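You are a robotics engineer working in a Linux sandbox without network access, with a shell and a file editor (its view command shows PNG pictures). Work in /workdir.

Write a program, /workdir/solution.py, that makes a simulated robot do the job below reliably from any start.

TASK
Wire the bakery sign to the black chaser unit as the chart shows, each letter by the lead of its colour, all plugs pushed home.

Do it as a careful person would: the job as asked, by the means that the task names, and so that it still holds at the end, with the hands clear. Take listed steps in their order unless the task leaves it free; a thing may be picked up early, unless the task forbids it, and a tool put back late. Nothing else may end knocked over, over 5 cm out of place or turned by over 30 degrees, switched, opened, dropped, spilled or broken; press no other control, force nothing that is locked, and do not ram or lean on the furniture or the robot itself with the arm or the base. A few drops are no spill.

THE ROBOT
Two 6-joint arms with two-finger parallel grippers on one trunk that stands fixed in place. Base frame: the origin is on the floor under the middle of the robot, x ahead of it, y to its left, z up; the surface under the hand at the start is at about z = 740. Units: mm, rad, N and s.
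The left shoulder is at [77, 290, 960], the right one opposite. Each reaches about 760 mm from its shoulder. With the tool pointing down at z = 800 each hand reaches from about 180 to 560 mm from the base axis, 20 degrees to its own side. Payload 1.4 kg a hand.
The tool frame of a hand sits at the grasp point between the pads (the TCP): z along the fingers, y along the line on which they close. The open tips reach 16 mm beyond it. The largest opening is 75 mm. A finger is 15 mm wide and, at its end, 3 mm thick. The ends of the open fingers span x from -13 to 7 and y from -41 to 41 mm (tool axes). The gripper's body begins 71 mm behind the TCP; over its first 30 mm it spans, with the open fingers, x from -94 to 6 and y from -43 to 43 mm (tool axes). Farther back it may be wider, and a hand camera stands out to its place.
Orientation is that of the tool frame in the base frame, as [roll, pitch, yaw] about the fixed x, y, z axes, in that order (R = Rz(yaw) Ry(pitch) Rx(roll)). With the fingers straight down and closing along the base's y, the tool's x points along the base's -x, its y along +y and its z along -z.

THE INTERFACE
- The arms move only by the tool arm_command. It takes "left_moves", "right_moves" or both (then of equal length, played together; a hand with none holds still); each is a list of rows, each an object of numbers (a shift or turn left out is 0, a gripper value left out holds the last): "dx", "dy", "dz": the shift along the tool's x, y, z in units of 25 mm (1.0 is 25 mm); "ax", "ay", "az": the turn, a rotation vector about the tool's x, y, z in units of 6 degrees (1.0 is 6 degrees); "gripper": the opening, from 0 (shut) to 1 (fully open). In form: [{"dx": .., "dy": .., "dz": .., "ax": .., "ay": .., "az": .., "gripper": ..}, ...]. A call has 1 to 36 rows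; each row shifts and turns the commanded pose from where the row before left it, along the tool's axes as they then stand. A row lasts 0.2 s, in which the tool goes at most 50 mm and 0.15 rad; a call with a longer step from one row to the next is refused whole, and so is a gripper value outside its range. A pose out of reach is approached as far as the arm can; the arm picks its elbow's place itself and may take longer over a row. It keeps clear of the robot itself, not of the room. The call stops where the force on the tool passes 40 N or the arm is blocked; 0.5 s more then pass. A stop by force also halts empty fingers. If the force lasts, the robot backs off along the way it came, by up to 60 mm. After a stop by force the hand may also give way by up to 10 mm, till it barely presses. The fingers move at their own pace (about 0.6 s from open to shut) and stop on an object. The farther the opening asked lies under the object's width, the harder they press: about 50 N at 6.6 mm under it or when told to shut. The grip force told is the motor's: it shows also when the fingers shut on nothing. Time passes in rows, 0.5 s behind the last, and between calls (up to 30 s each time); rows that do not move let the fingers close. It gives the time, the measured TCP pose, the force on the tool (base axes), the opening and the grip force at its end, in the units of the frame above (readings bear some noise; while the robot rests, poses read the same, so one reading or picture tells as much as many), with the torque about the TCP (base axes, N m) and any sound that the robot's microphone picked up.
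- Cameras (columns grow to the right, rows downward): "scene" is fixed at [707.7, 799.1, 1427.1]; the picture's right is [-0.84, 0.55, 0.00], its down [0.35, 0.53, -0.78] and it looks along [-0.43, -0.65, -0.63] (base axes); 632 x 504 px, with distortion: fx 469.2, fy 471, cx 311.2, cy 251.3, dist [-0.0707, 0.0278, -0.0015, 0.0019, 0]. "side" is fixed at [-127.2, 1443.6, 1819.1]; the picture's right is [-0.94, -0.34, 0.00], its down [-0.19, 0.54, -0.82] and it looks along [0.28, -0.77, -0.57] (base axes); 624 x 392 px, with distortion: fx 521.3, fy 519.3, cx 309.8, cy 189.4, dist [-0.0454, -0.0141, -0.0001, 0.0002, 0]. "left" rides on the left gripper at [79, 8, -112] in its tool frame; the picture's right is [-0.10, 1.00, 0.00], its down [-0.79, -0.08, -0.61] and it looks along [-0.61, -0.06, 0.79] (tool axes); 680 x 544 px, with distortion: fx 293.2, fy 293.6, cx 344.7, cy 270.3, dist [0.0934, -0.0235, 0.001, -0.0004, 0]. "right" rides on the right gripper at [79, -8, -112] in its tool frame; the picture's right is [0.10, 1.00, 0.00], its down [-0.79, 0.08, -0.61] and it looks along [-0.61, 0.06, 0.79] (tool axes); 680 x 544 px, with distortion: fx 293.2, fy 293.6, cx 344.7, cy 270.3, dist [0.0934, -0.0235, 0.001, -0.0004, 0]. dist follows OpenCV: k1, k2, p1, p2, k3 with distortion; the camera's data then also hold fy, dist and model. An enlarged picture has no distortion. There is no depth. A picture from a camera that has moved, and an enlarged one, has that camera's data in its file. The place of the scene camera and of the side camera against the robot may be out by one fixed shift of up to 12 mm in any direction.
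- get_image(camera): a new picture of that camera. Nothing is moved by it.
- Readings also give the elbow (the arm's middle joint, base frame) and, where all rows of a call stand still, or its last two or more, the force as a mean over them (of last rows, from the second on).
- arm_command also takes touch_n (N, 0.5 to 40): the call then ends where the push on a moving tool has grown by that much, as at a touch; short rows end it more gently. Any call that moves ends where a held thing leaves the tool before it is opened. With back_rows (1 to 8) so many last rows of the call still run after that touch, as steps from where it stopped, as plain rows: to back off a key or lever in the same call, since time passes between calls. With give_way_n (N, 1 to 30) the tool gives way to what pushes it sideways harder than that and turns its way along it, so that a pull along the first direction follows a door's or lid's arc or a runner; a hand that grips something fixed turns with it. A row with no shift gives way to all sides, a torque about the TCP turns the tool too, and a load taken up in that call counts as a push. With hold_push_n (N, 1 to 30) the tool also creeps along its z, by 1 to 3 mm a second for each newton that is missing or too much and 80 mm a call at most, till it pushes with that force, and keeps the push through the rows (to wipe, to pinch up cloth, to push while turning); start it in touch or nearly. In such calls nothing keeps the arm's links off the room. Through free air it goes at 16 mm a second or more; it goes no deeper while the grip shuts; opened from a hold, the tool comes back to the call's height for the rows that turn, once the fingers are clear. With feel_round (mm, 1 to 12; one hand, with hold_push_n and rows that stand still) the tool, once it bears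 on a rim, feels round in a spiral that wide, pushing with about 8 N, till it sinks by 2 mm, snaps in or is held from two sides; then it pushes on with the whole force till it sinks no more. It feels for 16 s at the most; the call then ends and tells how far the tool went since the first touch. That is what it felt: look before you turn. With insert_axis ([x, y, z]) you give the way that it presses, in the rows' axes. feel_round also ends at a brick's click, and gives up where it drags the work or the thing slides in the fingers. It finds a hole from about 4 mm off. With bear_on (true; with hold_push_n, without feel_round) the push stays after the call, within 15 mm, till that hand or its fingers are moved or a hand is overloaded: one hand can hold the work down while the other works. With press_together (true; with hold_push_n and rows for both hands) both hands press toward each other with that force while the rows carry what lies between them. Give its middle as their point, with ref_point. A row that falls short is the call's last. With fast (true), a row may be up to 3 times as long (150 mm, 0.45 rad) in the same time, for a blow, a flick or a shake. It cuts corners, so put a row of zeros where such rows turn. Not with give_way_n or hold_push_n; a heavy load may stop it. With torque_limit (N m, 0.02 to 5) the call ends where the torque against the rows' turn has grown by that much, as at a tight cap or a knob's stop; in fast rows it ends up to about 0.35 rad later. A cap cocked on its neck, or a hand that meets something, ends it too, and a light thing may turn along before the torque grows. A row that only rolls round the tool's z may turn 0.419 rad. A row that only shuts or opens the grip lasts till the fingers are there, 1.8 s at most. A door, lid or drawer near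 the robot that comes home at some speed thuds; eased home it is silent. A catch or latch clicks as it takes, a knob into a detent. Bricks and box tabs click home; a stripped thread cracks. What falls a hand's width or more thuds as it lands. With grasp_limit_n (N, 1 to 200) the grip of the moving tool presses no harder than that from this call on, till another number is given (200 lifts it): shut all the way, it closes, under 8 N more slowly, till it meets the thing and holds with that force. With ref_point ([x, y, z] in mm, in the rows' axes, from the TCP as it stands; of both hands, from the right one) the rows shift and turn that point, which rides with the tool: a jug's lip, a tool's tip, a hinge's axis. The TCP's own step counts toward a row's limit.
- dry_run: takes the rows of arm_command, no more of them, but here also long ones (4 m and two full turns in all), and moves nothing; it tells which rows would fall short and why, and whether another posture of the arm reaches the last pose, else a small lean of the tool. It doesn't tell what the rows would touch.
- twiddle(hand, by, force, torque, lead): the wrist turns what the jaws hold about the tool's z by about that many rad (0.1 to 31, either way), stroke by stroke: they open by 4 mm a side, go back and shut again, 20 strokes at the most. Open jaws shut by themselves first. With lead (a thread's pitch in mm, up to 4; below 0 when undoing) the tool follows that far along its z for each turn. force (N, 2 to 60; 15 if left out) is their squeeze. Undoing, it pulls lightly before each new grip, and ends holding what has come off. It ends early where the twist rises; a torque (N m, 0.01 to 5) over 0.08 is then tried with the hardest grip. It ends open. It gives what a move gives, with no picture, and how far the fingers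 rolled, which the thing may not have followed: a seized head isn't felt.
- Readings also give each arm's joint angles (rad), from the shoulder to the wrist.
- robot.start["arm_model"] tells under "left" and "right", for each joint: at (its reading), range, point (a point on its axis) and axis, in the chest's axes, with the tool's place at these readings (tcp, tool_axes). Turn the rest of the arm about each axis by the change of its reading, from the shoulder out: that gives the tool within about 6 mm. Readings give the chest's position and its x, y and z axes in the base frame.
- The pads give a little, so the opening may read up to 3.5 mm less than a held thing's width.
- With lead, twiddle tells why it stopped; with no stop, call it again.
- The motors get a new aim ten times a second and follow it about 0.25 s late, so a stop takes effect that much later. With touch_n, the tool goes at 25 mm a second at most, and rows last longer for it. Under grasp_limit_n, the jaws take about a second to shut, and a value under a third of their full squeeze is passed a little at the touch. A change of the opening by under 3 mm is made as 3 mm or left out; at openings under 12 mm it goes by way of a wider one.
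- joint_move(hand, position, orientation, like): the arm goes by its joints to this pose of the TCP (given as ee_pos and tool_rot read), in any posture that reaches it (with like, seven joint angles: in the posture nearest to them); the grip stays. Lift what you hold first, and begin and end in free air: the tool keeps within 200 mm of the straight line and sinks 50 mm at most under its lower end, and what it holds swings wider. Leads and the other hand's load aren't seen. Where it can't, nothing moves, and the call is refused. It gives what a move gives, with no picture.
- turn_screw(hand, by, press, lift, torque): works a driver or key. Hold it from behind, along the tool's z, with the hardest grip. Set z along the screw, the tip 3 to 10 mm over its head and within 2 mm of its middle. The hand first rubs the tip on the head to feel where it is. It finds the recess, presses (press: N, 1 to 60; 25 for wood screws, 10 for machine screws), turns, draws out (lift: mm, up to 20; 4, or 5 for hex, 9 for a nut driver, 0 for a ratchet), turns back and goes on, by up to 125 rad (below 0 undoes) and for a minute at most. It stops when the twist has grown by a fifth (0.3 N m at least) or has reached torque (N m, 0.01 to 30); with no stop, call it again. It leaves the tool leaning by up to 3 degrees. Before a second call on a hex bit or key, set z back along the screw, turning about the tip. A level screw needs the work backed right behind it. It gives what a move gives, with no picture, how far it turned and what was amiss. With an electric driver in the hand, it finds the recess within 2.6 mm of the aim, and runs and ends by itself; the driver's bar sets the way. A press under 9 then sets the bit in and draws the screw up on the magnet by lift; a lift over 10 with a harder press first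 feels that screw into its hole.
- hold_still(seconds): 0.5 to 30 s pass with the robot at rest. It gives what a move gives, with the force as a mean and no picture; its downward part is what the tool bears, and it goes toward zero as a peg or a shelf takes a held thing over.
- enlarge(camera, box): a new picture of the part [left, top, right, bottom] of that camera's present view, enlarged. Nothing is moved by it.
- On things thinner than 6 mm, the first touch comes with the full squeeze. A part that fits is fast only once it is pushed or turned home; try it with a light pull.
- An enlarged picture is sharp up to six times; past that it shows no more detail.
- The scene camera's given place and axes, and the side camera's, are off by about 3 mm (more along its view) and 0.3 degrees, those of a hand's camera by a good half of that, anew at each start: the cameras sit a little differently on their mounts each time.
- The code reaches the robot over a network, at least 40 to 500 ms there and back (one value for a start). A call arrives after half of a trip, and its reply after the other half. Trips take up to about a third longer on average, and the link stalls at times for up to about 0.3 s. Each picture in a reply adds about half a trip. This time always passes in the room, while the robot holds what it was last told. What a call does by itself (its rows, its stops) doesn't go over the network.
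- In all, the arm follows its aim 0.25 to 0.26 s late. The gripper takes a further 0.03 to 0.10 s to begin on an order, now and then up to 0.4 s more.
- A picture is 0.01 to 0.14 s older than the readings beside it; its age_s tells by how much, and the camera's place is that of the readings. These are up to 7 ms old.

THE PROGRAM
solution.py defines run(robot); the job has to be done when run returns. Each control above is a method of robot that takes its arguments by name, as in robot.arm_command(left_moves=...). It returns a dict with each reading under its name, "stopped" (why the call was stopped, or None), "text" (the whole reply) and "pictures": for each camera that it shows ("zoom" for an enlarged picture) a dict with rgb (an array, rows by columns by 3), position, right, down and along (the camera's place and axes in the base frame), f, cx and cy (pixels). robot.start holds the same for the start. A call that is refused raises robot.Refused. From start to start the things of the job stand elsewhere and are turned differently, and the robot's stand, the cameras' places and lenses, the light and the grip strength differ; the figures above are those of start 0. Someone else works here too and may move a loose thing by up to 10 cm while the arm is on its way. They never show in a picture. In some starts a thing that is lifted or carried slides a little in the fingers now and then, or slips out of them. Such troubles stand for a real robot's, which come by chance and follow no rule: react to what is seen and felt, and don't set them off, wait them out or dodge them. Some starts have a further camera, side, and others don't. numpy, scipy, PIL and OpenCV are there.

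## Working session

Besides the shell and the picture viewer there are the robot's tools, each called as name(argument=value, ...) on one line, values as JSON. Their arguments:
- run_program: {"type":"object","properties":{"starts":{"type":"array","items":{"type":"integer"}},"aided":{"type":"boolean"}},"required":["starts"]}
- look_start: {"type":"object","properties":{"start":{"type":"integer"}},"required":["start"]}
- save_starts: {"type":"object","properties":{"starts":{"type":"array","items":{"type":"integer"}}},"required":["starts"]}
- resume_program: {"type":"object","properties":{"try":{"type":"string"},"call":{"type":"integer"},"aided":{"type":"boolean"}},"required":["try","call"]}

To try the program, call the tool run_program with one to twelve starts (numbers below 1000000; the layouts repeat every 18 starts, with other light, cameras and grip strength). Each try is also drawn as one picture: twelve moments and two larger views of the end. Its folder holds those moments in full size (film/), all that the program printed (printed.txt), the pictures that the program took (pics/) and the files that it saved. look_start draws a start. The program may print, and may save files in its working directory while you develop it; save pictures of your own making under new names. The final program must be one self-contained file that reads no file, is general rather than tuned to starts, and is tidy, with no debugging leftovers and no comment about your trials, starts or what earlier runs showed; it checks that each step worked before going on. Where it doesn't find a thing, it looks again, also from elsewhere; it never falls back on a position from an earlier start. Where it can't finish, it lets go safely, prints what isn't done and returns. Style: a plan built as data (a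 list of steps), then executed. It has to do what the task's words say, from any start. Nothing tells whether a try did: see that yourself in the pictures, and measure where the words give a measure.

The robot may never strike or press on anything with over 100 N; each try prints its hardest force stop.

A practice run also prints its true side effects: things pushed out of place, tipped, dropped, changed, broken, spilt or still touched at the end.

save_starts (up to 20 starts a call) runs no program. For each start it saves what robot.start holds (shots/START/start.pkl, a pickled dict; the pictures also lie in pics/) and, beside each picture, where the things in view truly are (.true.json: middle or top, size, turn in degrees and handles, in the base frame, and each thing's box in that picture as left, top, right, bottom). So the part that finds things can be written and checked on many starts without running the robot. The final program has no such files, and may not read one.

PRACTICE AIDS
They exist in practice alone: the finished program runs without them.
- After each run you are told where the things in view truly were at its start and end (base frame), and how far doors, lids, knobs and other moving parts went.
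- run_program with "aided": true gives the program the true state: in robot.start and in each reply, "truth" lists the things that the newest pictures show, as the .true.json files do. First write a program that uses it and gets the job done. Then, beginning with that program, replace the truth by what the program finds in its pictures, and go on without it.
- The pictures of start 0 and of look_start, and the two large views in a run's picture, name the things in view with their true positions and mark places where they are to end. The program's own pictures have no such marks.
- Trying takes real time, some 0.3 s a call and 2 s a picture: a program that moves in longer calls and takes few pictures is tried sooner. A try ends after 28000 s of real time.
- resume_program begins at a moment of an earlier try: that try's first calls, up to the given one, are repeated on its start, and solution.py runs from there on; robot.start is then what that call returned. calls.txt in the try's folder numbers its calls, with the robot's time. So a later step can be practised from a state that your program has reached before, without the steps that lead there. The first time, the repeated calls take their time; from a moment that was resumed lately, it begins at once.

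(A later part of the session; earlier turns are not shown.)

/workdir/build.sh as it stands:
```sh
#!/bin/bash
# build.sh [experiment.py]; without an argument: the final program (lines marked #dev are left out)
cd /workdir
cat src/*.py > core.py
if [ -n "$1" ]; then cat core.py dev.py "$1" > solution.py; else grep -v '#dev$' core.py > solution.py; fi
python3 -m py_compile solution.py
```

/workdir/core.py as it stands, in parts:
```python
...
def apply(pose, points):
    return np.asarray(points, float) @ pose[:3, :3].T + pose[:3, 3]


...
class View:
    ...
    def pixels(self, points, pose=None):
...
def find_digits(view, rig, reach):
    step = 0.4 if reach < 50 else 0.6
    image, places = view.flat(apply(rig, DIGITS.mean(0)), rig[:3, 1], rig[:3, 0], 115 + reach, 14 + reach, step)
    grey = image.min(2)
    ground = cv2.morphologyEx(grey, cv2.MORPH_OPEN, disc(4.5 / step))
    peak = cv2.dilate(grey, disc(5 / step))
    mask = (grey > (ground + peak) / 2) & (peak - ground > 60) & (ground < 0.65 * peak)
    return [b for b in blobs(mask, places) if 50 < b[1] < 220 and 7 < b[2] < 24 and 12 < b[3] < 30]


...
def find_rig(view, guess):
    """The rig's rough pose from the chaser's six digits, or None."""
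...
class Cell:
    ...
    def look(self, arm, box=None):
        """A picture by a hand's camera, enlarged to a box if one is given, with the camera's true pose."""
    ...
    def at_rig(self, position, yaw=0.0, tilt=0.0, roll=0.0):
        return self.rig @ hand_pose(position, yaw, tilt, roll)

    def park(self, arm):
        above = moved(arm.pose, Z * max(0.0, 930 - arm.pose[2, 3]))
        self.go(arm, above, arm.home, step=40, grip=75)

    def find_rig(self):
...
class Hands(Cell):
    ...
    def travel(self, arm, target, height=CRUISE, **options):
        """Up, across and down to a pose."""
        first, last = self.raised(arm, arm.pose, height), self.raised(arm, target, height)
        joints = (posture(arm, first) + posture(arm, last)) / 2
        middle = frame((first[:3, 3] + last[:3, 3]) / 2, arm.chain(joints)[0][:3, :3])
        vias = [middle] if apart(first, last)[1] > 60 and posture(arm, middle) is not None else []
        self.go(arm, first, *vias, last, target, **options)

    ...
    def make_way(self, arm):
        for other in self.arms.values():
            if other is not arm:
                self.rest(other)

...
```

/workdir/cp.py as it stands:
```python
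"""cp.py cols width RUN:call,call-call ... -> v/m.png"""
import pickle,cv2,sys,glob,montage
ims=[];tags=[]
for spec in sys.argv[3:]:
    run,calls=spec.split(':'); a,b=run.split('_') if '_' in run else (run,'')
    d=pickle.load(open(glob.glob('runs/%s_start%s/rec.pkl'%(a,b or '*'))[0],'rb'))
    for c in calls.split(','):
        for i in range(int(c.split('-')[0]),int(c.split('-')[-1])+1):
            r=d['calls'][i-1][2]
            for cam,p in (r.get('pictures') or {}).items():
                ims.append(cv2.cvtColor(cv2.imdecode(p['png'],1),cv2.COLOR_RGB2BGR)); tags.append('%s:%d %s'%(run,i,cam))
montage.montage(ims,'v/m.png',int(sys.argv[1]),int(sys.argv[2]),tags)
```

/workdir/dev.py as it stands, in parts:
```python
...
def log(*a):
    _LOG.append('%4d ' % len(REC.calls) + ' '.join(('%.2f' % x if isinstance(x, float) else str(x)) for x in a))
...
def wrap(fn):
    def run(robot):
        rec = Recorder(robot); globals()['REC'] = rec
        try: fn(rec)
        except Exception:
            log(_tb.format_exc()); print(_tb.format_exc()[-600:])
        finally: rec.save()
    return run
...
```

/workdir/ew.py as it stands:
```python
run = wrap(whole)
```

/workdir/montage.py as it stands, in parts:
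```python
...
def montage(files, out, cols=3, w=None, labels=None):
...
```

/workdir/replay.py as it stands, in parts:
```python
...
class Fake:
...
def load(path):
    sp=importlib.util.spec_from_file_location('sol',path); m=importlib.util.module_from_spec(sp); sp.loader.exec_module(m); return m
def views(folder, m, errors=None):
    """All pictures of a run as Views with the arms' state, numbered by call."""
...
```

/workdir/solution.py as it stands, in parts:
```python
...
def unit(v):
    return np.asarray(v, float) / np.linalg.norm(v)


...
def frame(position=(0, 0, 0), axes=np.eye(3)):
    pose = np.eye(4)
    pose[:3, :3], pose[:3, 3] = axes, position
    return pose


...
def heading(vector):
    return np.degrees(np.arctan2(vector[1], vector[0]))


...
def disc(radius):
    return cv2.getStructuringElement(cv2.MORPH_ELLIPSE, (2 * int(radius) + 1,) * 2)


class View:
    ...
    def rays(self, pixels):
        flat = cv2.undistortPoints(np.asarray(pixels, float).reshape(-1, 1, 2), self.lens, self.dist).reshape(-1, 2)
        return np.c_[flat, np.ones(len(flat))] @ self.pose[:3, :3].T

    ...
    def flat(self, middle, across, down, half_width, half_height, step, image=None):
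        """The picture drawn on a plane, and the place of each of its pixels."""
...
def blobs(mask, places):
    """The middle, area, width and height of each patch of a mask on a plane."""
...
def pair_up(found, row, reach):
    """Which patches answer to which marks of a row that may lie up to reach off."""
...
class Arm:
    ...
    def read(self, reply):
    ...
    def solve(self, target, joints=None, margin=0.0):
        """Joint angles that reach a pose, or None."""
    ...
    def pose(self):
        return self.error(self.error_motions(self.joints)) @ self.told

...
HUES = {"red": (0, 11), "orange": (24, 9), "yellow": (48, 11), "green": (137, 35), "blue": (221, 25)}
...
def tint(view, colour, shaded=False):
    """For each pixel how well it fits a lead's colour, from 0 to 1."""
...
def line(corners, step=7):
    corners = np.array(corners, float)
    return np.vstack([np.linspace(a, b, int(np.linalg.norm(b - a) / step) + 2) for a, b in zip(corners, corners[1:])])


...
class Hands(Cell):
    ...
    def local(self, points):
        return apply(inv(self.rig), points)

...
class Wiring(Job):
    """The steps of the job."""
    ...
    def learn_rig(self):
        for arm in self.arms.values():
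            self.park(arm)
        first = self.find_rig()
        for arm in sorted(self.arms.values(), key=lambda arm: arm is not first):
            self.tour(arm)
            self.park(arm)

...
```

```bash
cd /workdir && ./build.sh ew.py && cat > a24.py <<'E'
import replay, numpy as np, sys
m=replay.load('solution.py')
def cell(run):
    f=replay.Fake(run); m.REC=type('R',(),dict(calls=[],truth=None,time=0))
    c=m.Wiring(f); c.learn_rig(); return c
if __name__=='__main__':
  c=cell('runs/029_start0')
  V=replay.views('runs/029_start0',m,{n:a.errors for n,a in c.arms.items()})
  k=680/660
  obs={'d1':[(40,(405*k,161*k)),(29,(384*1.7,240*1.7))],'d6':[(40,(273*k,172*k)),(12,(24*1.7,240*1.7))],'K':[(40,(362*k,257*k)),(27,(41*1.7,263*1.7))],'E':[(40,(328*k,260*k)),(10,(357*1.7,257*1.7))]}
  for n,o in obs.items():
    A=np.zeros((3,3));b=np.zeros(3)
    for i,uv in o:
        d=m.unit(V[i].rays([uv])[0]);P=np.eye(3)-np.outer(d,d);A+=P;b+=P@V[i].pose[:3,3]
    print(n,c.local(np.linalg.solve(A,b)))
  for run in ('runs/029_start0','runs/029_start1','runs/029_start2'):
    c=cell(run); V=replay.views(run,m,{n:a.errors for n,a in c.arms.items()})
    print(c.rig[:3,3], m.heading(c.rig[:3,0]), c.local(V[40].pose[:3,3]))
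E
time python3 a24.py
```

```text
d1 [398.4 105.7 101.3]
d6 [-167.6   35.2  253.1]
K [488.3  30.4 249.4]
E [491.3 -33.8 246.3]
[272.2  45.3 775.8] 1.0074610420420744 [-68.8  10.2 225.6]
[317.7  39.2 775.8] -0.5121113482891876 [-69.    6.  225.8]
[382.6  92.9 775.7] 0.41827857928732926 [-67.6   6.1 225.5]
real	0m12.878s
user	0m12.502s
sys	0m0.663s
```

```bash
cd /workdir && cat > e14.py <<'E'
def exp(robot):
    c = Wiring(robot)
    for a in c.arms.values(): c.park(a)
    first = c.find_rig()
    for a in sorted(c.arms.values(), key=lambda a: a is not first):
        c.make_way(a)
        c.travel(a, c.at_rig([70, 0 if a is first else 50 * a.side, 260], 0, 72), step=45)
        v = c.look(a)
        uv = v.pixels(apply(c.rig, [[450, 260, 40], [450, -260, 40], [450, 260, 300], [450, -260, 300]]))
        c.look(a, np.r_[np.clip(uv.min(0), 0, 999), uv.max(0)])
    c.make_way(None)
run = wrap(exp)
E
./build.sh e14.py
```

```text
(no output)
```

run_program(starts=[21,25,32,42,51], aided=true)

```text
start 21: the program ran to its end; ended at 25 s after 12 calls; force stops 0; side effects: none; picture: runs/030_start21/film.png
truly, at the start (base frame, mm): green jumper lead middle [557.0, -270.0, 745.0]; green barrel plug middle [412.0, -218.0, 746.0], turned -110.0 degrees; green barrel plug middle [705.0, -297.0, 746.0], turned -89.0 degrees; red jumper lead middle [558.0, 347.0, 743.0]; red barrel plug middle [413.0, 304.0, 746.0], turned -74.0 degrees; red barrel plug middle [708.0, 367.0, 746.0], turned -93.0 degrees; yellow jumper lead middle [445.0, -348.0, 743.0]; yellow barrel plug middle [292.0, -339.0, 746.0], turned -93.0 degrees; yellow barrel plug middle [598.0, -357.0, 746.0], turned -93.0 degrees; blue jumper lead middle [489.0, 320.0,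 745.0]; blue barrel plug middle [337.0, 333.0, 746.0], turned -98.0 degrees; blue barrel plug middle [640.0, 332.0, 746.0], turned -77.0 degrees; white jumper lead middle [447.0, 427.0, 743.0]; white barrel plug middle [298.0, 463.0, 746.0], turned -104.0 degrees; white barrel plug middle [596.0, 391.0, 746.0], turned -104.0 degrees; orange jumper lead middle [574.0, -235.0, 743.0]
truly, at the end (base frame, mm): green jumper lead middle [557.0, -270.0, 745.0]; green barrel plug middle [412.0, -218.0, 746.0], turned -110.0 degrees; green barrel plug middle [705.0, -297.0, 746.0], turned -89.0 degrees; red jumper lead middle [558.0, 347.0, 743.0]; red barrel plug middle [413.0, 304.0, 746.0], turned -74.0 degrees; red barrel plug middle [708.0, 367.0, 746.0], turned -93.0 degrees; yellow jumper lead middle [445.0, -348.0, 743.0]; yellow barrel plug middle [292.0, -339.0, 746.0], turned -93.0 degrees; yellow barrel plug middle [598.0, -357.0, 746.0], turned -93.0 degrees; blue jumper lead middle [489.0, 320.0, 745.0]; blue barrel plug middle [337.0, 333.0, 746.0], turned -98.0 degrees; blue barrel plug middle [640.0, 332.0, 746.0], turned -77.0 degrees; white jumper lead middle [447.0, 427.0, 743.0]; white barrel plug middle [298.0, 463.0, 746.0], turned -104.0 degrees; white barrel plug middle [596.0, 391.0, 746.0], turned -104.0 degrees; orange jumper lead middle [574.0, -235.0, 743.0]

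start 25: the program ran to its end; ended at 24 s after 12 calls; force stops 0; side effects: none; picture: runs/030_start25/film.png
truly, at the start (base frame, mm): green jumper lead middle [539.0, -375.0, 743.0]; green barrel plug middle [388.0, -387.0, 746.0], turned -95.0 degrees; green barrel plug middle [690.0, -354.0, 746.0], turned -89.0 degrees; red jumper lead middle [410.0, 342.0, 743.0]; red barrel plug middle [257.0, 357.0, 746.0], turned -95.0 degrees; red barrel plug middle [562.0, 329.0, 746.0], turned -95.0 degrees; yellow jumper lead middle [432.0, -449.0, 743.0]; yellow barrel plug middle [280.0, -426.0, 746.0], turned -98.0 degrees; yellow barrel plug middle [584.0, -471.0, 746.0], turned -98.0 degrees; blue jumper lead middle [403.0, 233.0, 743.0]; blue barrel plug middle [250.0, 236.0, 746.0], turned -93.0 degrees; blue barrel plug middle [556.0, 241.0, 746.0], turned -85.0 degrees; white jumper lead middle [495.0, 248.0, 743.0]; white barrel plug middle [350.0, 296.0, 746.0], turned -108.0 degrees; white barrel plug middle [641.0, 200.0, 746.0], turned -109.0 degrees; orange jumper lead middle [436.0, -361.0, 744.0]
truly, at the end (base frame, mm): green jumper lead middle [539.0, -375.0, 743.0]; green barrel plug middle [388.0, -387.0, 746.0], turned -95.0 degrees; green barrel plug middle [690.0, -354.0, 746.0], turned -89.0 degrees; red jumper lead middle [410.0, 342.0, 743.0]; red barrel plug middle [257.0, 357.0, 746.0], turned -95.0 degrees; red barrel plug middle [562.0, 329.0, 746.0], turned -95.0 degrees; yellow jumper lead middle [432.0, -449.0, 743.0]; yellow barrel plug middle [280.0, -426.0, 746.0], turned -98.0 degrees; yellow barrel plug middle [584.0, -471.0, 746.0], turned -98.0 degrees; blue jumper lead middle [403.0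, 233.0, 743.0]; blue barrel plug middle [250.0, 236.0, 746.0], turned -93.0 degrees; blue barrel plug middle [556.0, 241.0, 746.0], turned -85.0 degrees; white jumper lead middle [495.0, 248.0, 743.0]; white barrel plug middle [350.0, 296.0, 746.0], turned -108.0 degrees; white barrel plug middle [641.0, 200.0, 746.0], turned -109.0 degrees; orange jumper lead middle [436.0, -361.0, 744.0]

start 32: the program ran to its end; ended at 26 s after 12 calls; force stops 0; side effects: none; picture: runs/030_start32/film.png
truly, at the start (base frame, mm): green jumper lead middle [519.0, -202.0, 743.0]; green barrel plug middle [366.0, -190.0, 746.0], turned -94.0 degrees; green barrel plug middle [672.0, -212.0, 746.0], turned -94.0 degrees; red jumper lead middle [456.0, 520.0, 743.0]; red barrel plug middle [303.0, 525.0, 746.0], turned -92.0 degrees; red barrel plug middle [609.0, 517.0, 746.0], turned -92.0 degrees; yellow jumper lead middle [396.0, -256.0, 743.0]; yellow barrel plug middle [243.0, -264.0, 746.0], turned -87.0 degrees; yellow barrel plug middle [549.0, -246.0, 746.0], turned -87.0 degrees; blue jumper lead middle [399.0, 423.0, 743.0]; blue barrel plug middle [246.0, 423.0, 746.0], turned -90.0 degrees; white jumper lead middle [536.0, 471.0, 743.0]; white barrel plug middle [385.0, 497.0, 746.0], turned -100.0 degrees; white barrel plug middle [687.0, 446.0, 746.0], turned -100.0 degrees; orange jumper lead middle [461.0, -138.0, 743.0]; orange barrel plug middle [308.0, -126.0, 746.0], turned -94.0 degrees
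truly, at the end (base frame, mm): green jumper lead middle [519.0, -202.0, 743.0]; green barrel plug middle [366.0, -190.0, 746.0], turned -94.0 degrees; green barrel plug middle [672.0, -212.0, 746.0], turned -94.0 degrees; red jumper lead middle [456.0, 520.0, 743.0]; red barrel plug middle [303.0, 525.0, 746.0], turned -92.0 degrees; red barrel plug middle [609.0, 517.0, 746.0], turned -92.0 degrees; yellow jumper lead middle [396.0, -256.0, 743.0]; yellow barrel plug middle [243.0, -264.0, 746.0], turned -87.0 degrees; yellow barrel plug middle [549.0, -246.0, 746.0], turned -87.0 degrees; blue jumper lead middle [399.0, 423.0, 743.0]; blue barrel plug middle [246.0, 423.0, 746.0], turned -90.0 degrees; white jumper lead middle [536.0, 471.0, 743.0]; white barrel plug middle [385.0, 497.0, 746.0], turned -100.0 degrees; white barrel plug middle [687.0, 446.0, 746.0], turned -100.0 degrees; orange jumper lead middle [461.0, -138.0, 743.0]; orange barrel plug middle [308.0, -126.0, 746.0], turned -94.0 degrees

start 42: the program ran to its end; ended at 23 s after 12 calls; force stops 0; side effects: none; picture: runs/030_start42/film.png
truly, at the start (base frame, mm): green jumper lead middle [457.0, -202.0, 745.0]; green barrel plug middle [304.0, -192.0, 746.0], turned -99.0 degrees; green barrel plug middle [609.0, -197.0, 746.0], turned -88.0 degrees; red jumper lead middle [438.0, 374.0, 743.0]; red barrel plug middle [287.0, 352.0, 746.0], turned -82.0 degrees; red barrel plug middle [590.0, 398.0, 746.0], turned -82.0 degrees; yellow jumper lead middle [472.0, -305.0, 743.0]; yellow barrel plug middle [318.0, -311.0, 746.0], turned -88.0 degrees; yellow barrel plug middle [625.0, -299.0, 746.0], turned -88.0 degrees; blue jumper lead middle [365.0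, 387.0, 743.0]; blue barrel plug middle [212.0, 374.0, 746.0], turned -86.0 degrees; blue barrel plug middle [518.0, 396.0, 746.0], turned -93.0 degrees; white jumper lead middle [408.0, 436.0, 743.0]; white barrel plug middle [255.0, 432.0, 746.0], turned -88.0 degrees; white barrel plug middle [561.0, 441.0, 746.0], turned -88.0 degrees; orange jumper lead middle [397.0, -192.0, 743.0]
truly, at the end (base frame, mm): green jumper lead middle [457.0, -202.0, 745.0]; green barrel plug middle [304.0, -192.0, 746.0], turned -99.0 degrees; green barrel plug middle [609.0, -197.0, 746.0], turned -88.0 degrees; red jumper lead middle [438.0, 374.0, 743.0]; red barrel plug middle [287.0, 352.0, 746.0], turned -82.0 degrees; red barrel plug middle [590.0, 398.0, 746.0], turned -82.0 degrees; yellow jumper lead middle [472.0, -305.0, 743.0]; yellow barrel plug middle [318.0, -311.0, 746.0], turned -88.0 degrees; yellow barrel plug middle [625.0, -299.0, 746.0], turned -88.0 degrees; blue jumper lead middle [365.0, 387.0, 743.0]; blue barrel plug middle [212.0, 374.0, 746.0], turned -86.0 degrees; blue barrel plug middle [518.0, 396.0, 746.0], turned -93.0 degrees; white jumper lead middle [408.0, 436.0, 743.0]; white barrel plug middle [255.0, 432.0, 746.0], turned -88.0 degrees; white barrel plug middle [561.0, 441.0, 746.0], turned -88.0 degrees; orange jumper lead middle [397.0, -192.0, 743.0]

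start 51: the program ran to its end; ended at 25 s after 12 calls; force stops 0; side effects: none; picture: runs/030_start51/film.png
truly, at the start (base frame, mm): green jumper lead middle [408.0, -392.0, 743.0]; green barrel plug middle [255.0, -385.0, 746.0], turned -92.0 degrees; green barrel plug middle [561.0, -397.0, 746.0], turned -92.0 degrees; red jumper lead middle [486.0, 283.0, 743.0]; red barrel plug middle [336.0, 310.0, 746.0], turned -100.0 degrees; red barrel plug middle [639.0, 272.0, 746.0], turned -89.0 degrees; yellow jumper lead middle [417.0, -438.0, 743.0]; yellow barrel plug middle [265.0, -422.0, 746.0], turned -96.0 degrees; yellow barrel plug middle [570.0, -453.0, 746.0], turned -96.0 degrees; blue jumper lead middle [496.0, 216.0, 743.0]; blue barrel plug middle [343.0, 228.0, 746.0], turned -95.0 degrees; blue barrel plug middle [649.0, 204.0, 746.0], turned -95.0 degrees; white jumper lead middle [387.0, 337.0, 743.0]; white barrel plug middle [241.0, 383.0, 746.0], turned -108.0 degrees; white barrel plug middle [534.0, 296.0, 746.0], turned -104.0 degrees; orange jumper lead middle [506.0, -325.0, 743.0]
truly, at the end (base frame, mm): green jumper lead middle [408.0, -392.0, 743.0]; green barrel plug middle [255.0, -385.0, 746.0], turned -92.0 degrees; green barrel plug middle [561.0, -397.0, 746.0], turned -92.0 degrees; red jumper lead middle [486.0, 283.0, 743.0]; red barrel plug middle [336.0, 310.0, 746.0], turned -100.0 degrees; red barrel plug middle [639.0, 272.0, 746.0], turned -89.0 degrees; yellow jumper lead middle [417.0, -438.0, 743.0]; yellow barrel plug middle [265.0, -422.0, 746.0], turned -96.0 degrees; yellow barrel plug middle [570.0, -453.0, 746.0], turned -96.0 degrees; blue jumper lead middle [496.0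, 216.0, 743.0]; blue barrel plug middle [343.0, 228.0, 746.0], turned -95.0 degrees; blue barrel plug middle [649.0, 204.0, 746.0], turned -95.0 degrees; white jumper lead middle [387.0, 337.0, 743.0]; white barrel plug middle [241.0, 383.0, 746.0], turned -108.0 degrees; white barrel plug middle [534.0, 296.0, 746.0], turned -104.0 degrees; orange jumper lead middle [506.0, -325.0, 743.0]
```

```bash
cd /workdir && python3 cp.py 4 480 030_21:5-12 030_25:5-12 030_32:5-12 030_42:5-12 030_51:5-12
```

```text
(no output)
```

View /workdir/v/m.png

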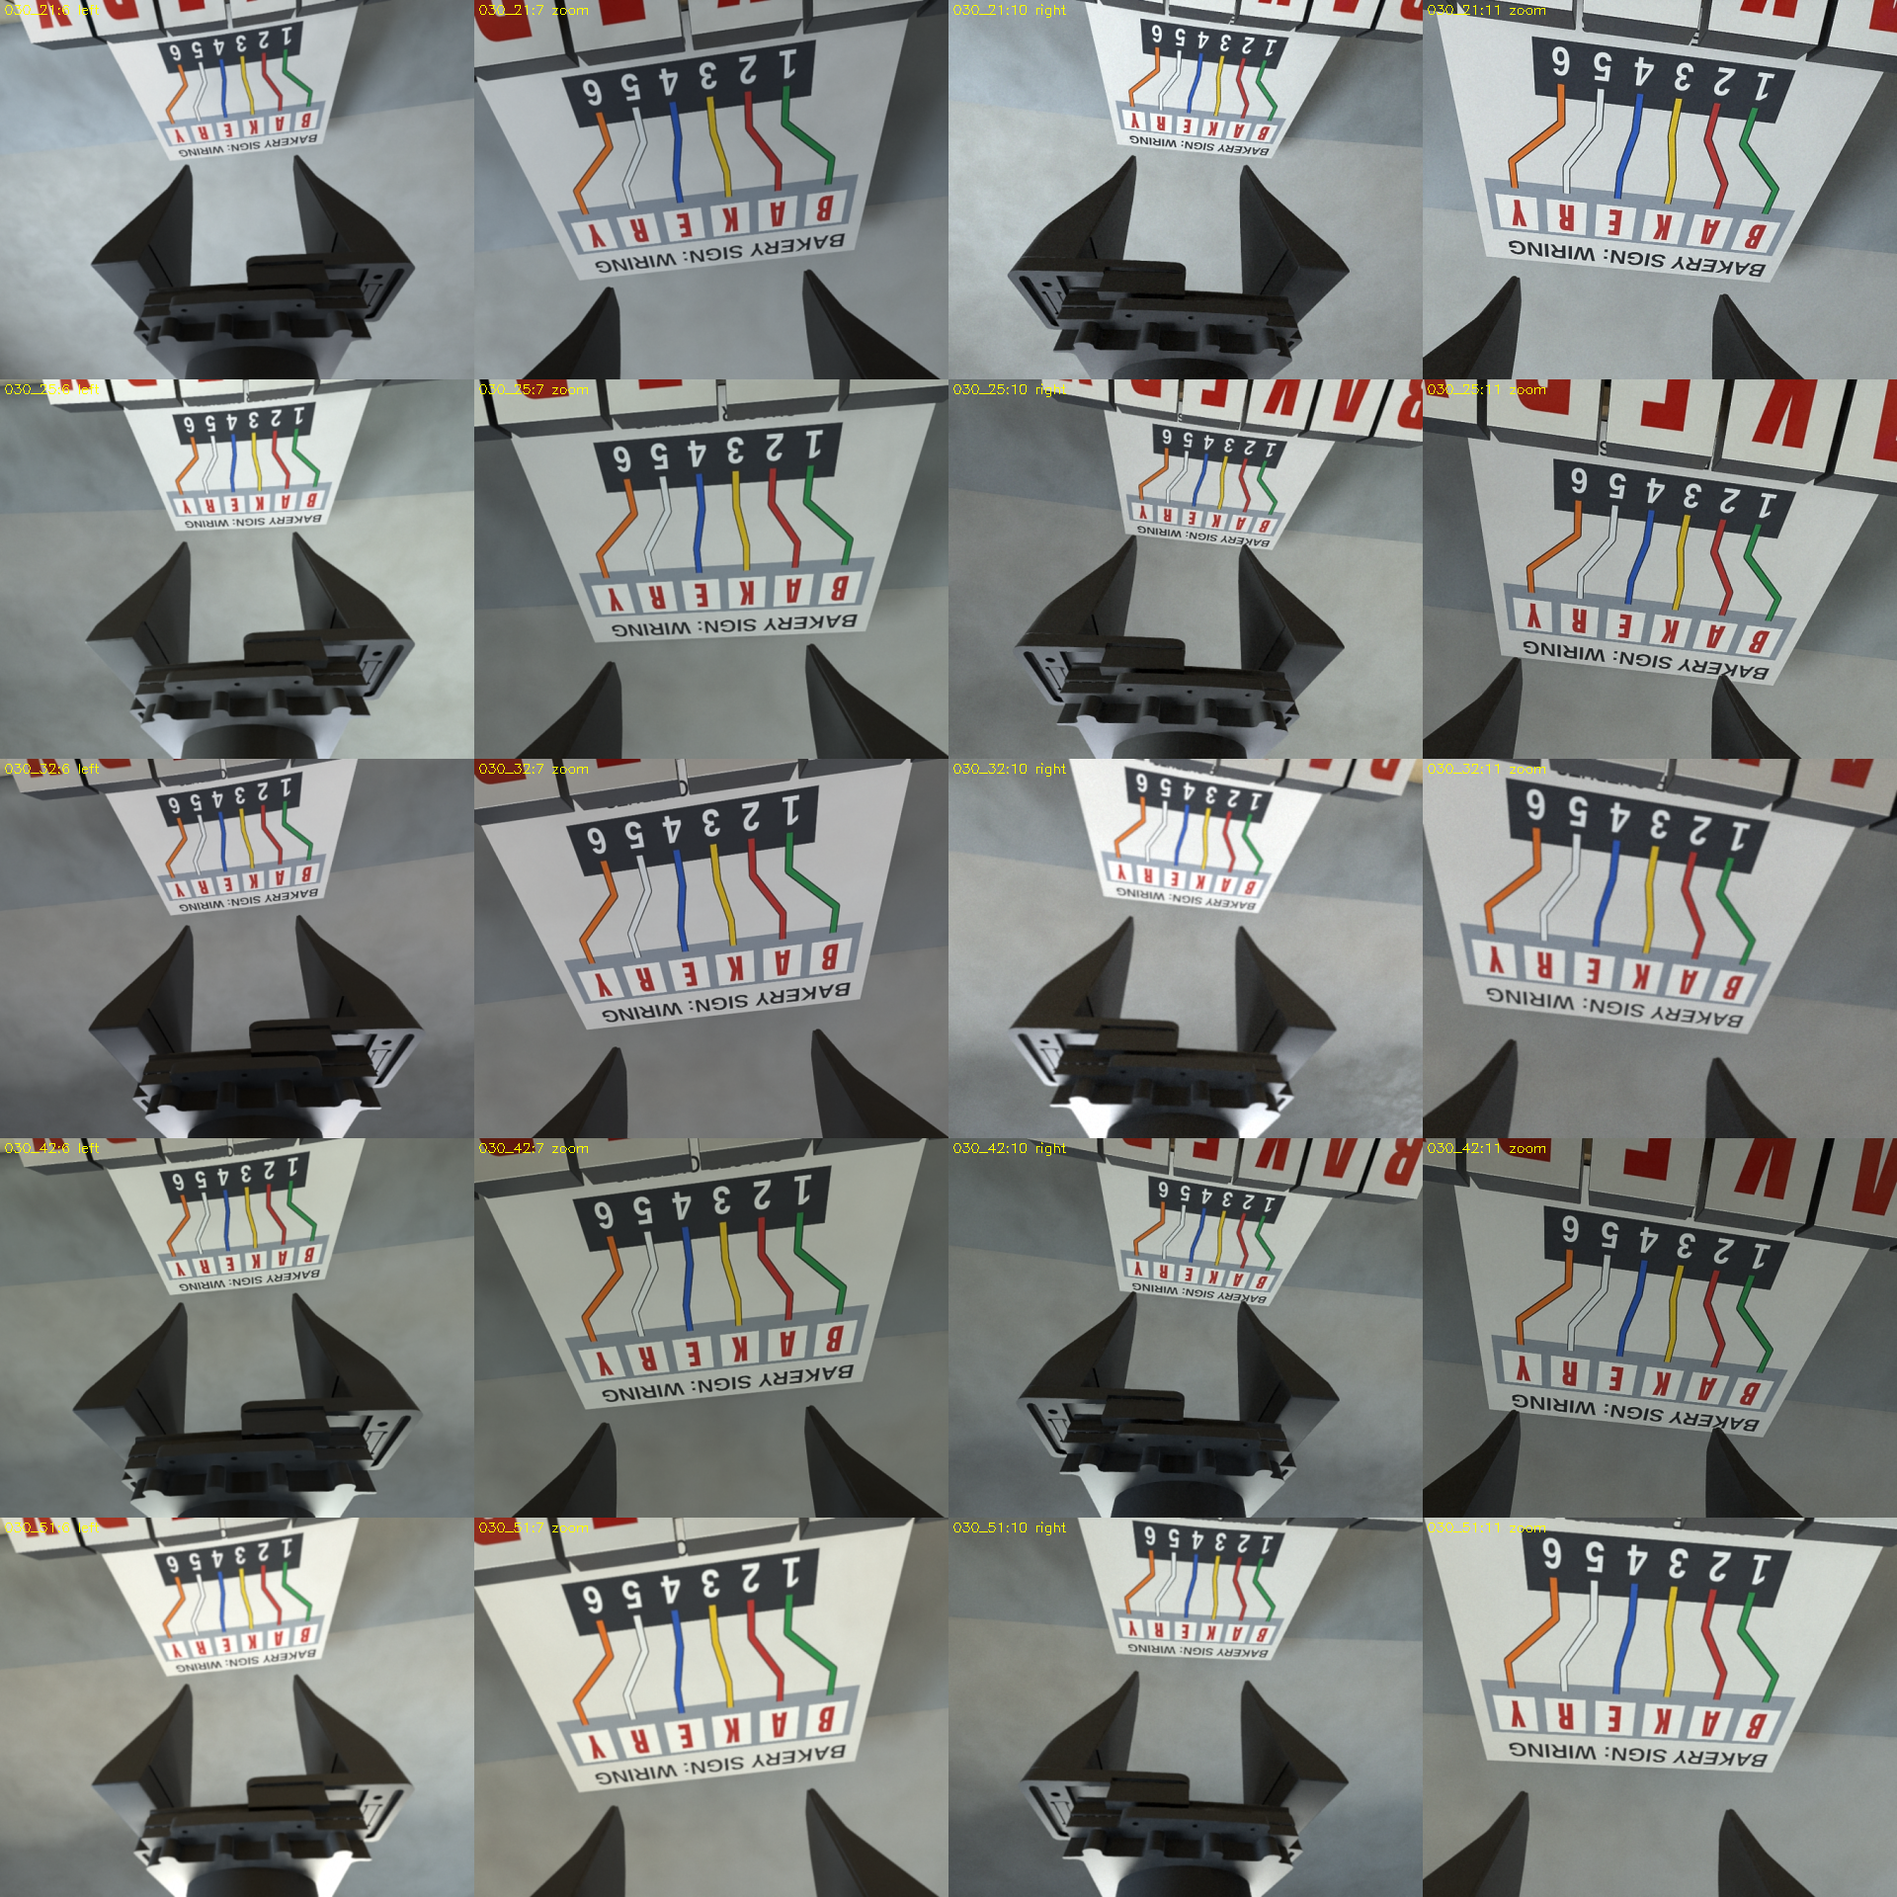

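```bash
cd /workdir && cat > src/45_chart.py <<'E'


# ---------------------------------------------------------------- the chart

# The chart leans behind the sign. Its own frame has x toward its right and y toward its foot.
CHART = frame([445, 0, 175], np.array([-Y, unit([-0.5, 0, -0.866]), unit([0.866, 0, -0.5])]).T)
CHART_LETTERS = np.array([[64 * (k - 2.5), -85, 0] for k in range(6)], float)
CHART_OUTPUTS = np.array([[42 * (k - 2.5), 85, 0] for k in range(6)], float)


def chart_lines(view, rig):
    """The chart's lines as (letter, colour, output), counted from the left, or None if it can't be read."""
    chart = rig @ CHART

    def drawn(image=None):
        return view.flat(chart[:3, 3], chart[:3, 0], chart[:3, 1], 260, 170, 1.0, image)

    def row(mask, usual):
        signs = [b for b in blobs(mask, places) if 80 < b[1] < 700 and 8 < b[2] < 40 and 14 < b[3] < 55]
        return np.array([blob[0] for _, blob in pair_up(signs, apply(chart, usual), 70)])

    image, places = drawn()
    grey = image.min(2)
    ground, peak = cv2.morphologyEx(grey, cv2.MORPH_OPEN, disc(7)), cv2.dilate(grey, disc(7))
    masks = {colour: drawn(tint(view, colour))[0] > 0.4 for colour in HUES}
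    letters = row(masks["red"], CHART_LETTERS)
    outputs = row((grey > (ground + peak) / 2) & (ground < 0.5 * peak), CHART_OUTPUTS)
    if len(letters) < 6 or len(outputs) < 6:
        return None
    down = (places - letters.mean(0)) @ chart[:3, 1] / ((outputs.mean(0) - letters.mean(0)) @ chart[:3, 1])
    lines = []
    for colour, mask in masks.items():
        ends = []
        for marks, low, high in ((letters, 0.17, 0.27), (outputs, 0.72, 0.82)):
            points = places[mask & (down > low) & (down < high)]
            gaps = np.abs((marks[:, None] - points) @ chart[:3, 0])
            ends.append(int((gaps < 14).sum(1).argmax()) if (gaps < 14).sum() > 20 else -1)
        lines.append((ends[0], colour, ends[1]))
    # The white line does not stand out from the paper: it joins what the others leave free.
    free = [set(range(6)) - {line[i] for line in lines} for i in (0, 2)]
    if any(len(left) != 1 for left in free):
        return None
    return sorted(lines + [(free[0].pop(), "white", free[1].pop())])
E
./build.sh ew.py; cat > a25.py <<'E'
import replay, numpy as np, sys, glob, cv2, montage
m=replay.load('solution.py'); ims=[];tags=[]
for run in sorted(glob.glob('runs/030_*')):
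    f=replay.Fake(run); m.REC=type('R',(),dict(calls=[],truth=None,time=0))
    c=m.Wiring(f)
    for a in c.arms.values(): c.park(a)
    c.find_rig()
    V=replay.views(run,m,{n:a.errors for n,a in c.arms.items()})
    for i,v in V.items():
        if i>4:
            print(run,i,m.chart_lines(v,c.rig))
            if v.zoom:
                ch=c.rig@m.CHART; im,_=v.flat(ch[:3,3],ch[:3,0],ch[:3,1],260,170,1.0); im=np.ascontiguousarray(im[...,::-1].astype(np.uint8))
                for p in np.vstack([m.CHART_LETTERS,m.CHART_OUTPUTS]): cv2.circle(im,(int(p[0]+260),int(p[1]+170)),3,(255,0,255),-1)
                ims.append(im);tags.append('%s %d'%(run,i))
montage.montage(ims,'v/m.png',4,480,tags)
E
python3 a25.py
```

```text
runs/030_start21 6 None
runs/030_start21 7 [(0, 'green', 0), (1, 'red', 1), (2, 'yellow', 2), (3, 'blue', 3), (4, 'white', 4), (5, 'orange', 5)]
runs/030_start21 10 None
runs/030_start21 11 [(0, 'green', 0), (1, 'red', 1), (2, 'yellow', 2), (3, 'blue', 3), (4, 'white', 4), (5, 'orange', 5)]
runs/030_start25 6 None
runs/030_start25 7 [(0, 'green', 0), (1, 'red', 1), (2, 'yellow', 2), (3, 'blue', 3), (4, 'white', 4), (5, 'orange', 5)]
runs/030_start25 10 None
runs/030_start25 11 None
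runs/030_start32 6 [(0, 'green', 0), (1, 'red', 1), (2, 'yellow', 2), (3, 'blue', 3), (4, 'white', 4), (5, 'orange', 5)]
runs/030_start32 7 [(0, 'green', 0), (1, 'red', 1), (2, 'yellow', 2), (3, 'blue', 3), (4, 'white', 4), (5, 'orange', 5)]
runs/030_start32 10 [(0, 'green', 0), (1, 'red', 1), (2, 'yellow', 2), (3, 'blue', 3), (4, 'white', 4), (5, 'orange', 5)]
runs/030_start32 11 [(0, 'green', 0), (1, 'red', 1), (2, 'yellow', 2), (3, 'blue', 3), (4, 'white', 4), (5, 'orange', 5)]
runs/030_start42 6 [(0, 'green', 0), (1, 'red', 1), (2, 'yellow', 2), (3, 'blue', 3), (4, 'white', 4), (5, 'orange', 5)]
runs/030_start42 7 [(0, 'green', 0), (1, 'red', 1), (2, 'yellow', 2), (3, 'blue', 3), (4, 'white', 4), (5, 'orange', 5)]
runs/030_start42 10 None
runs/030_start42 11 [(0, 'green', 0), (1, 'red', 1), (2, 'yellow', 2), (3, 'blue', 3), (4, 'white', 4), (5, 'orange', 5)]
runs/030_start51 6 None
runs/030_start51 7 [(0, 'green', 0), (1, 'red', 1), (2, 'yellow', 2), (3, 'blue', 3), (4, 'white', 4), (5, 'orange', 5)]
runs/030_start51 10 [(0, 'green', 0), (1, 'red', 1), (2, 'yellow', 2), (3, 'blue', 3), (4, 'white', 4), (5, 'orange', 5)]
runs/030_start51 11 [(0, 'green', 0), (1, 'red', 1), (2, 'yellow', 2), (3, 'blue', 3), (4, 'white', 4), (5, 'orange', 5)]
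```

View /workdir/v/m.png

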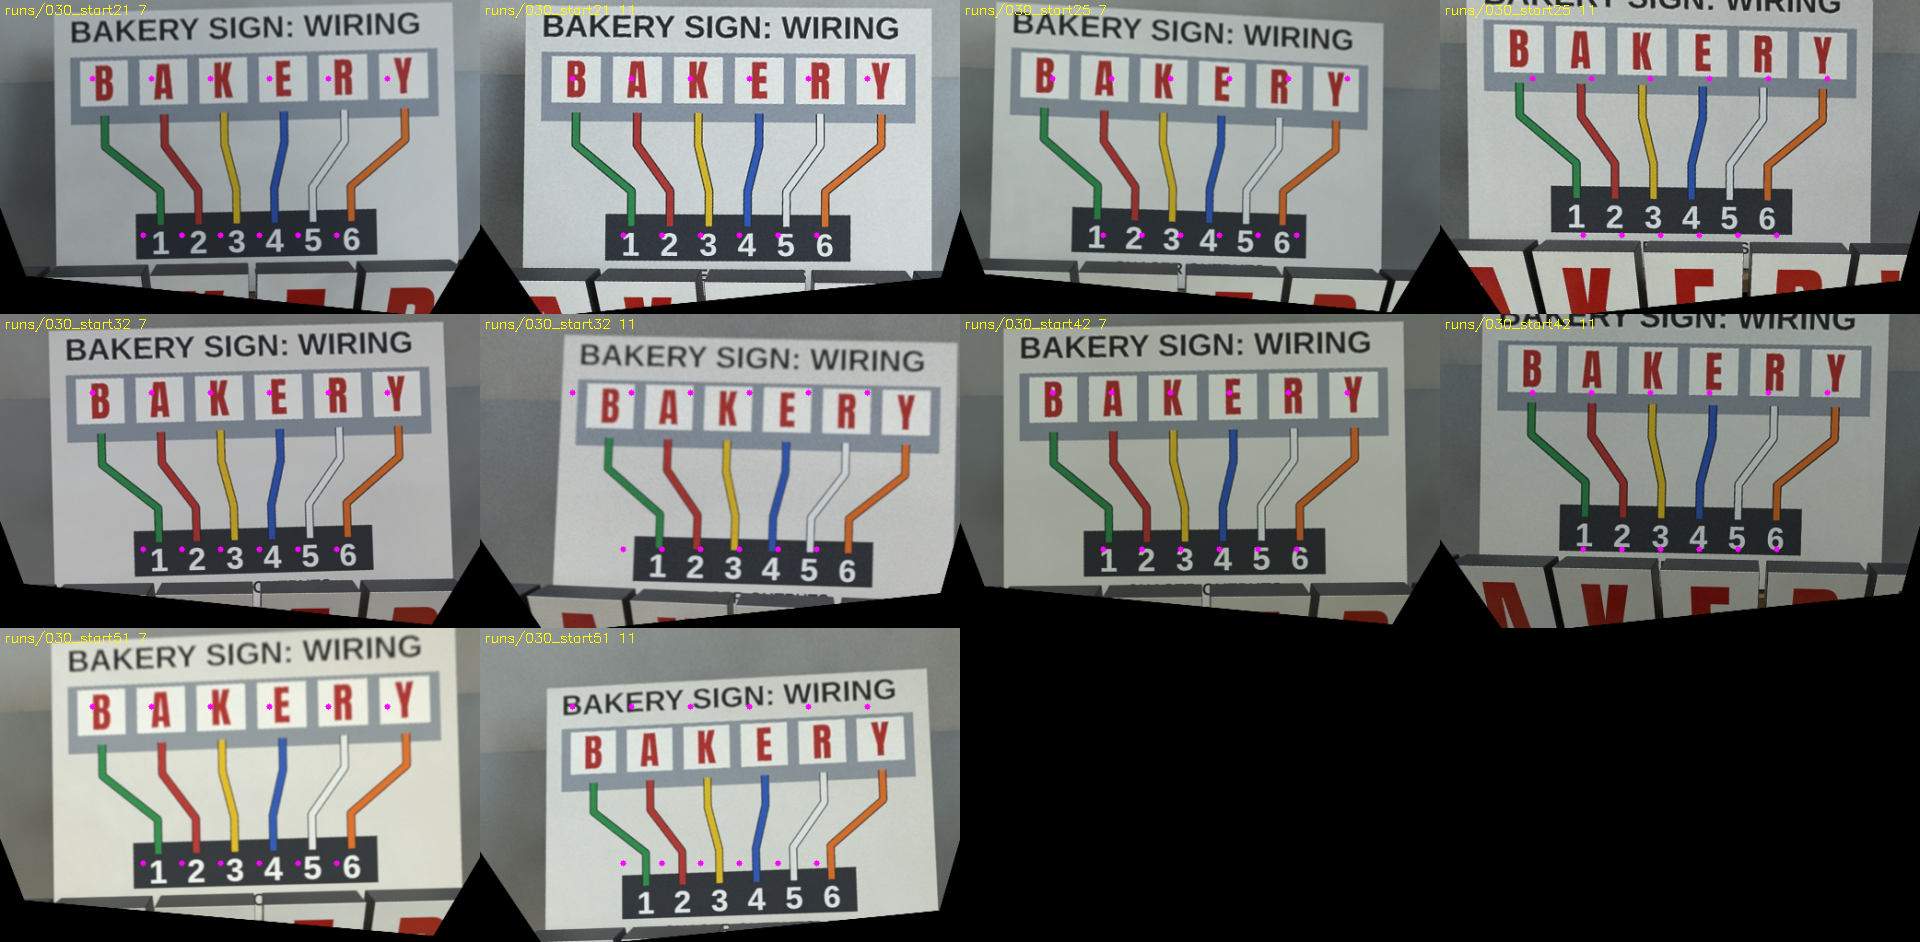

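```bash
cd /workdir && python3 - <<'E'
import re
s=open('src/45_chart.py').read()
s=s.replace("[64 * (k - 2.5), -85, 0]","[65 * (k - 2.5), -82, 0]").replace("[42 * (k - 2.5), 85, 0]","[41.5 * (k - 2.5), 92, 0]")
s=s.replace("80 < b[1] < 700 and 8 < b[2] < 40 and 14 < b[3] < 55","60 < b[1] < 1100 and 8 < b[2] < 40 and 16 < b[3] < 55")
s=s.replace("(ground < 0.5 * peak)","(ground < 0.65 * peak)").replace("260, 170, 1.0","280, 190, 1.0")
s=s.replace("    if len(letters) < 6 or len(outputs) < 6:\n","    if len(letters) < 6 or len(outputs) < 6:\n        log('chart rows', len(letters), len(outputs))  #dev\n")
s=s.replace("    if any(len(left) != 1 for left in free):\n","    if any(len(left) != 1 for left in free):\n        log('chart lines', lines)  #dev\n")
open('src/45_chart.py','w').write(s)
E
./build.sh ew.py; sed -i "s/print(run,i,m.chart_lines(v,c.rig))/m._LOG.clear(); print(run,i,m.chart_lines(v,c.rig)==[(0, 'green', 0), (1, 'red', 1), (2, 'yellow', 2), (3, 'blue', 3), (4, 'white', 4), (5, 'orange', 5)],m._LOG)/" a25.py; python3 a25.py
```

```text
runs/030_start21 6 True []
runs/030_start21 7 True []
runs/030_start21 10 True []
runs/030_start21 11 True []
runs/030_start25 6 False ["   0 chart lines [(1, 'red', 1), (-1, 'orange', 5), (2, 'yellow', 2), (0, 'green', 0), (3, 'blue', 3)]"]
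runs/030_start25 7 True []
runs/030_start25 10 True []
runs/030_start25 11 True []
runs/030_start32 6 True []
runs/030_start32 7 True []
runs/030_start32 10 True []
runs/030_start32 11 True []
runs/030_start42 6 True []
runs/030_start42 7 True []
runs/030_start42 10 True []
runs/030_start42 11 True []
runs/030_start51 6 True []
runs/030_start51 7 True []
runs/030_start51 10 True []
runs/030_start51 11 True []
```

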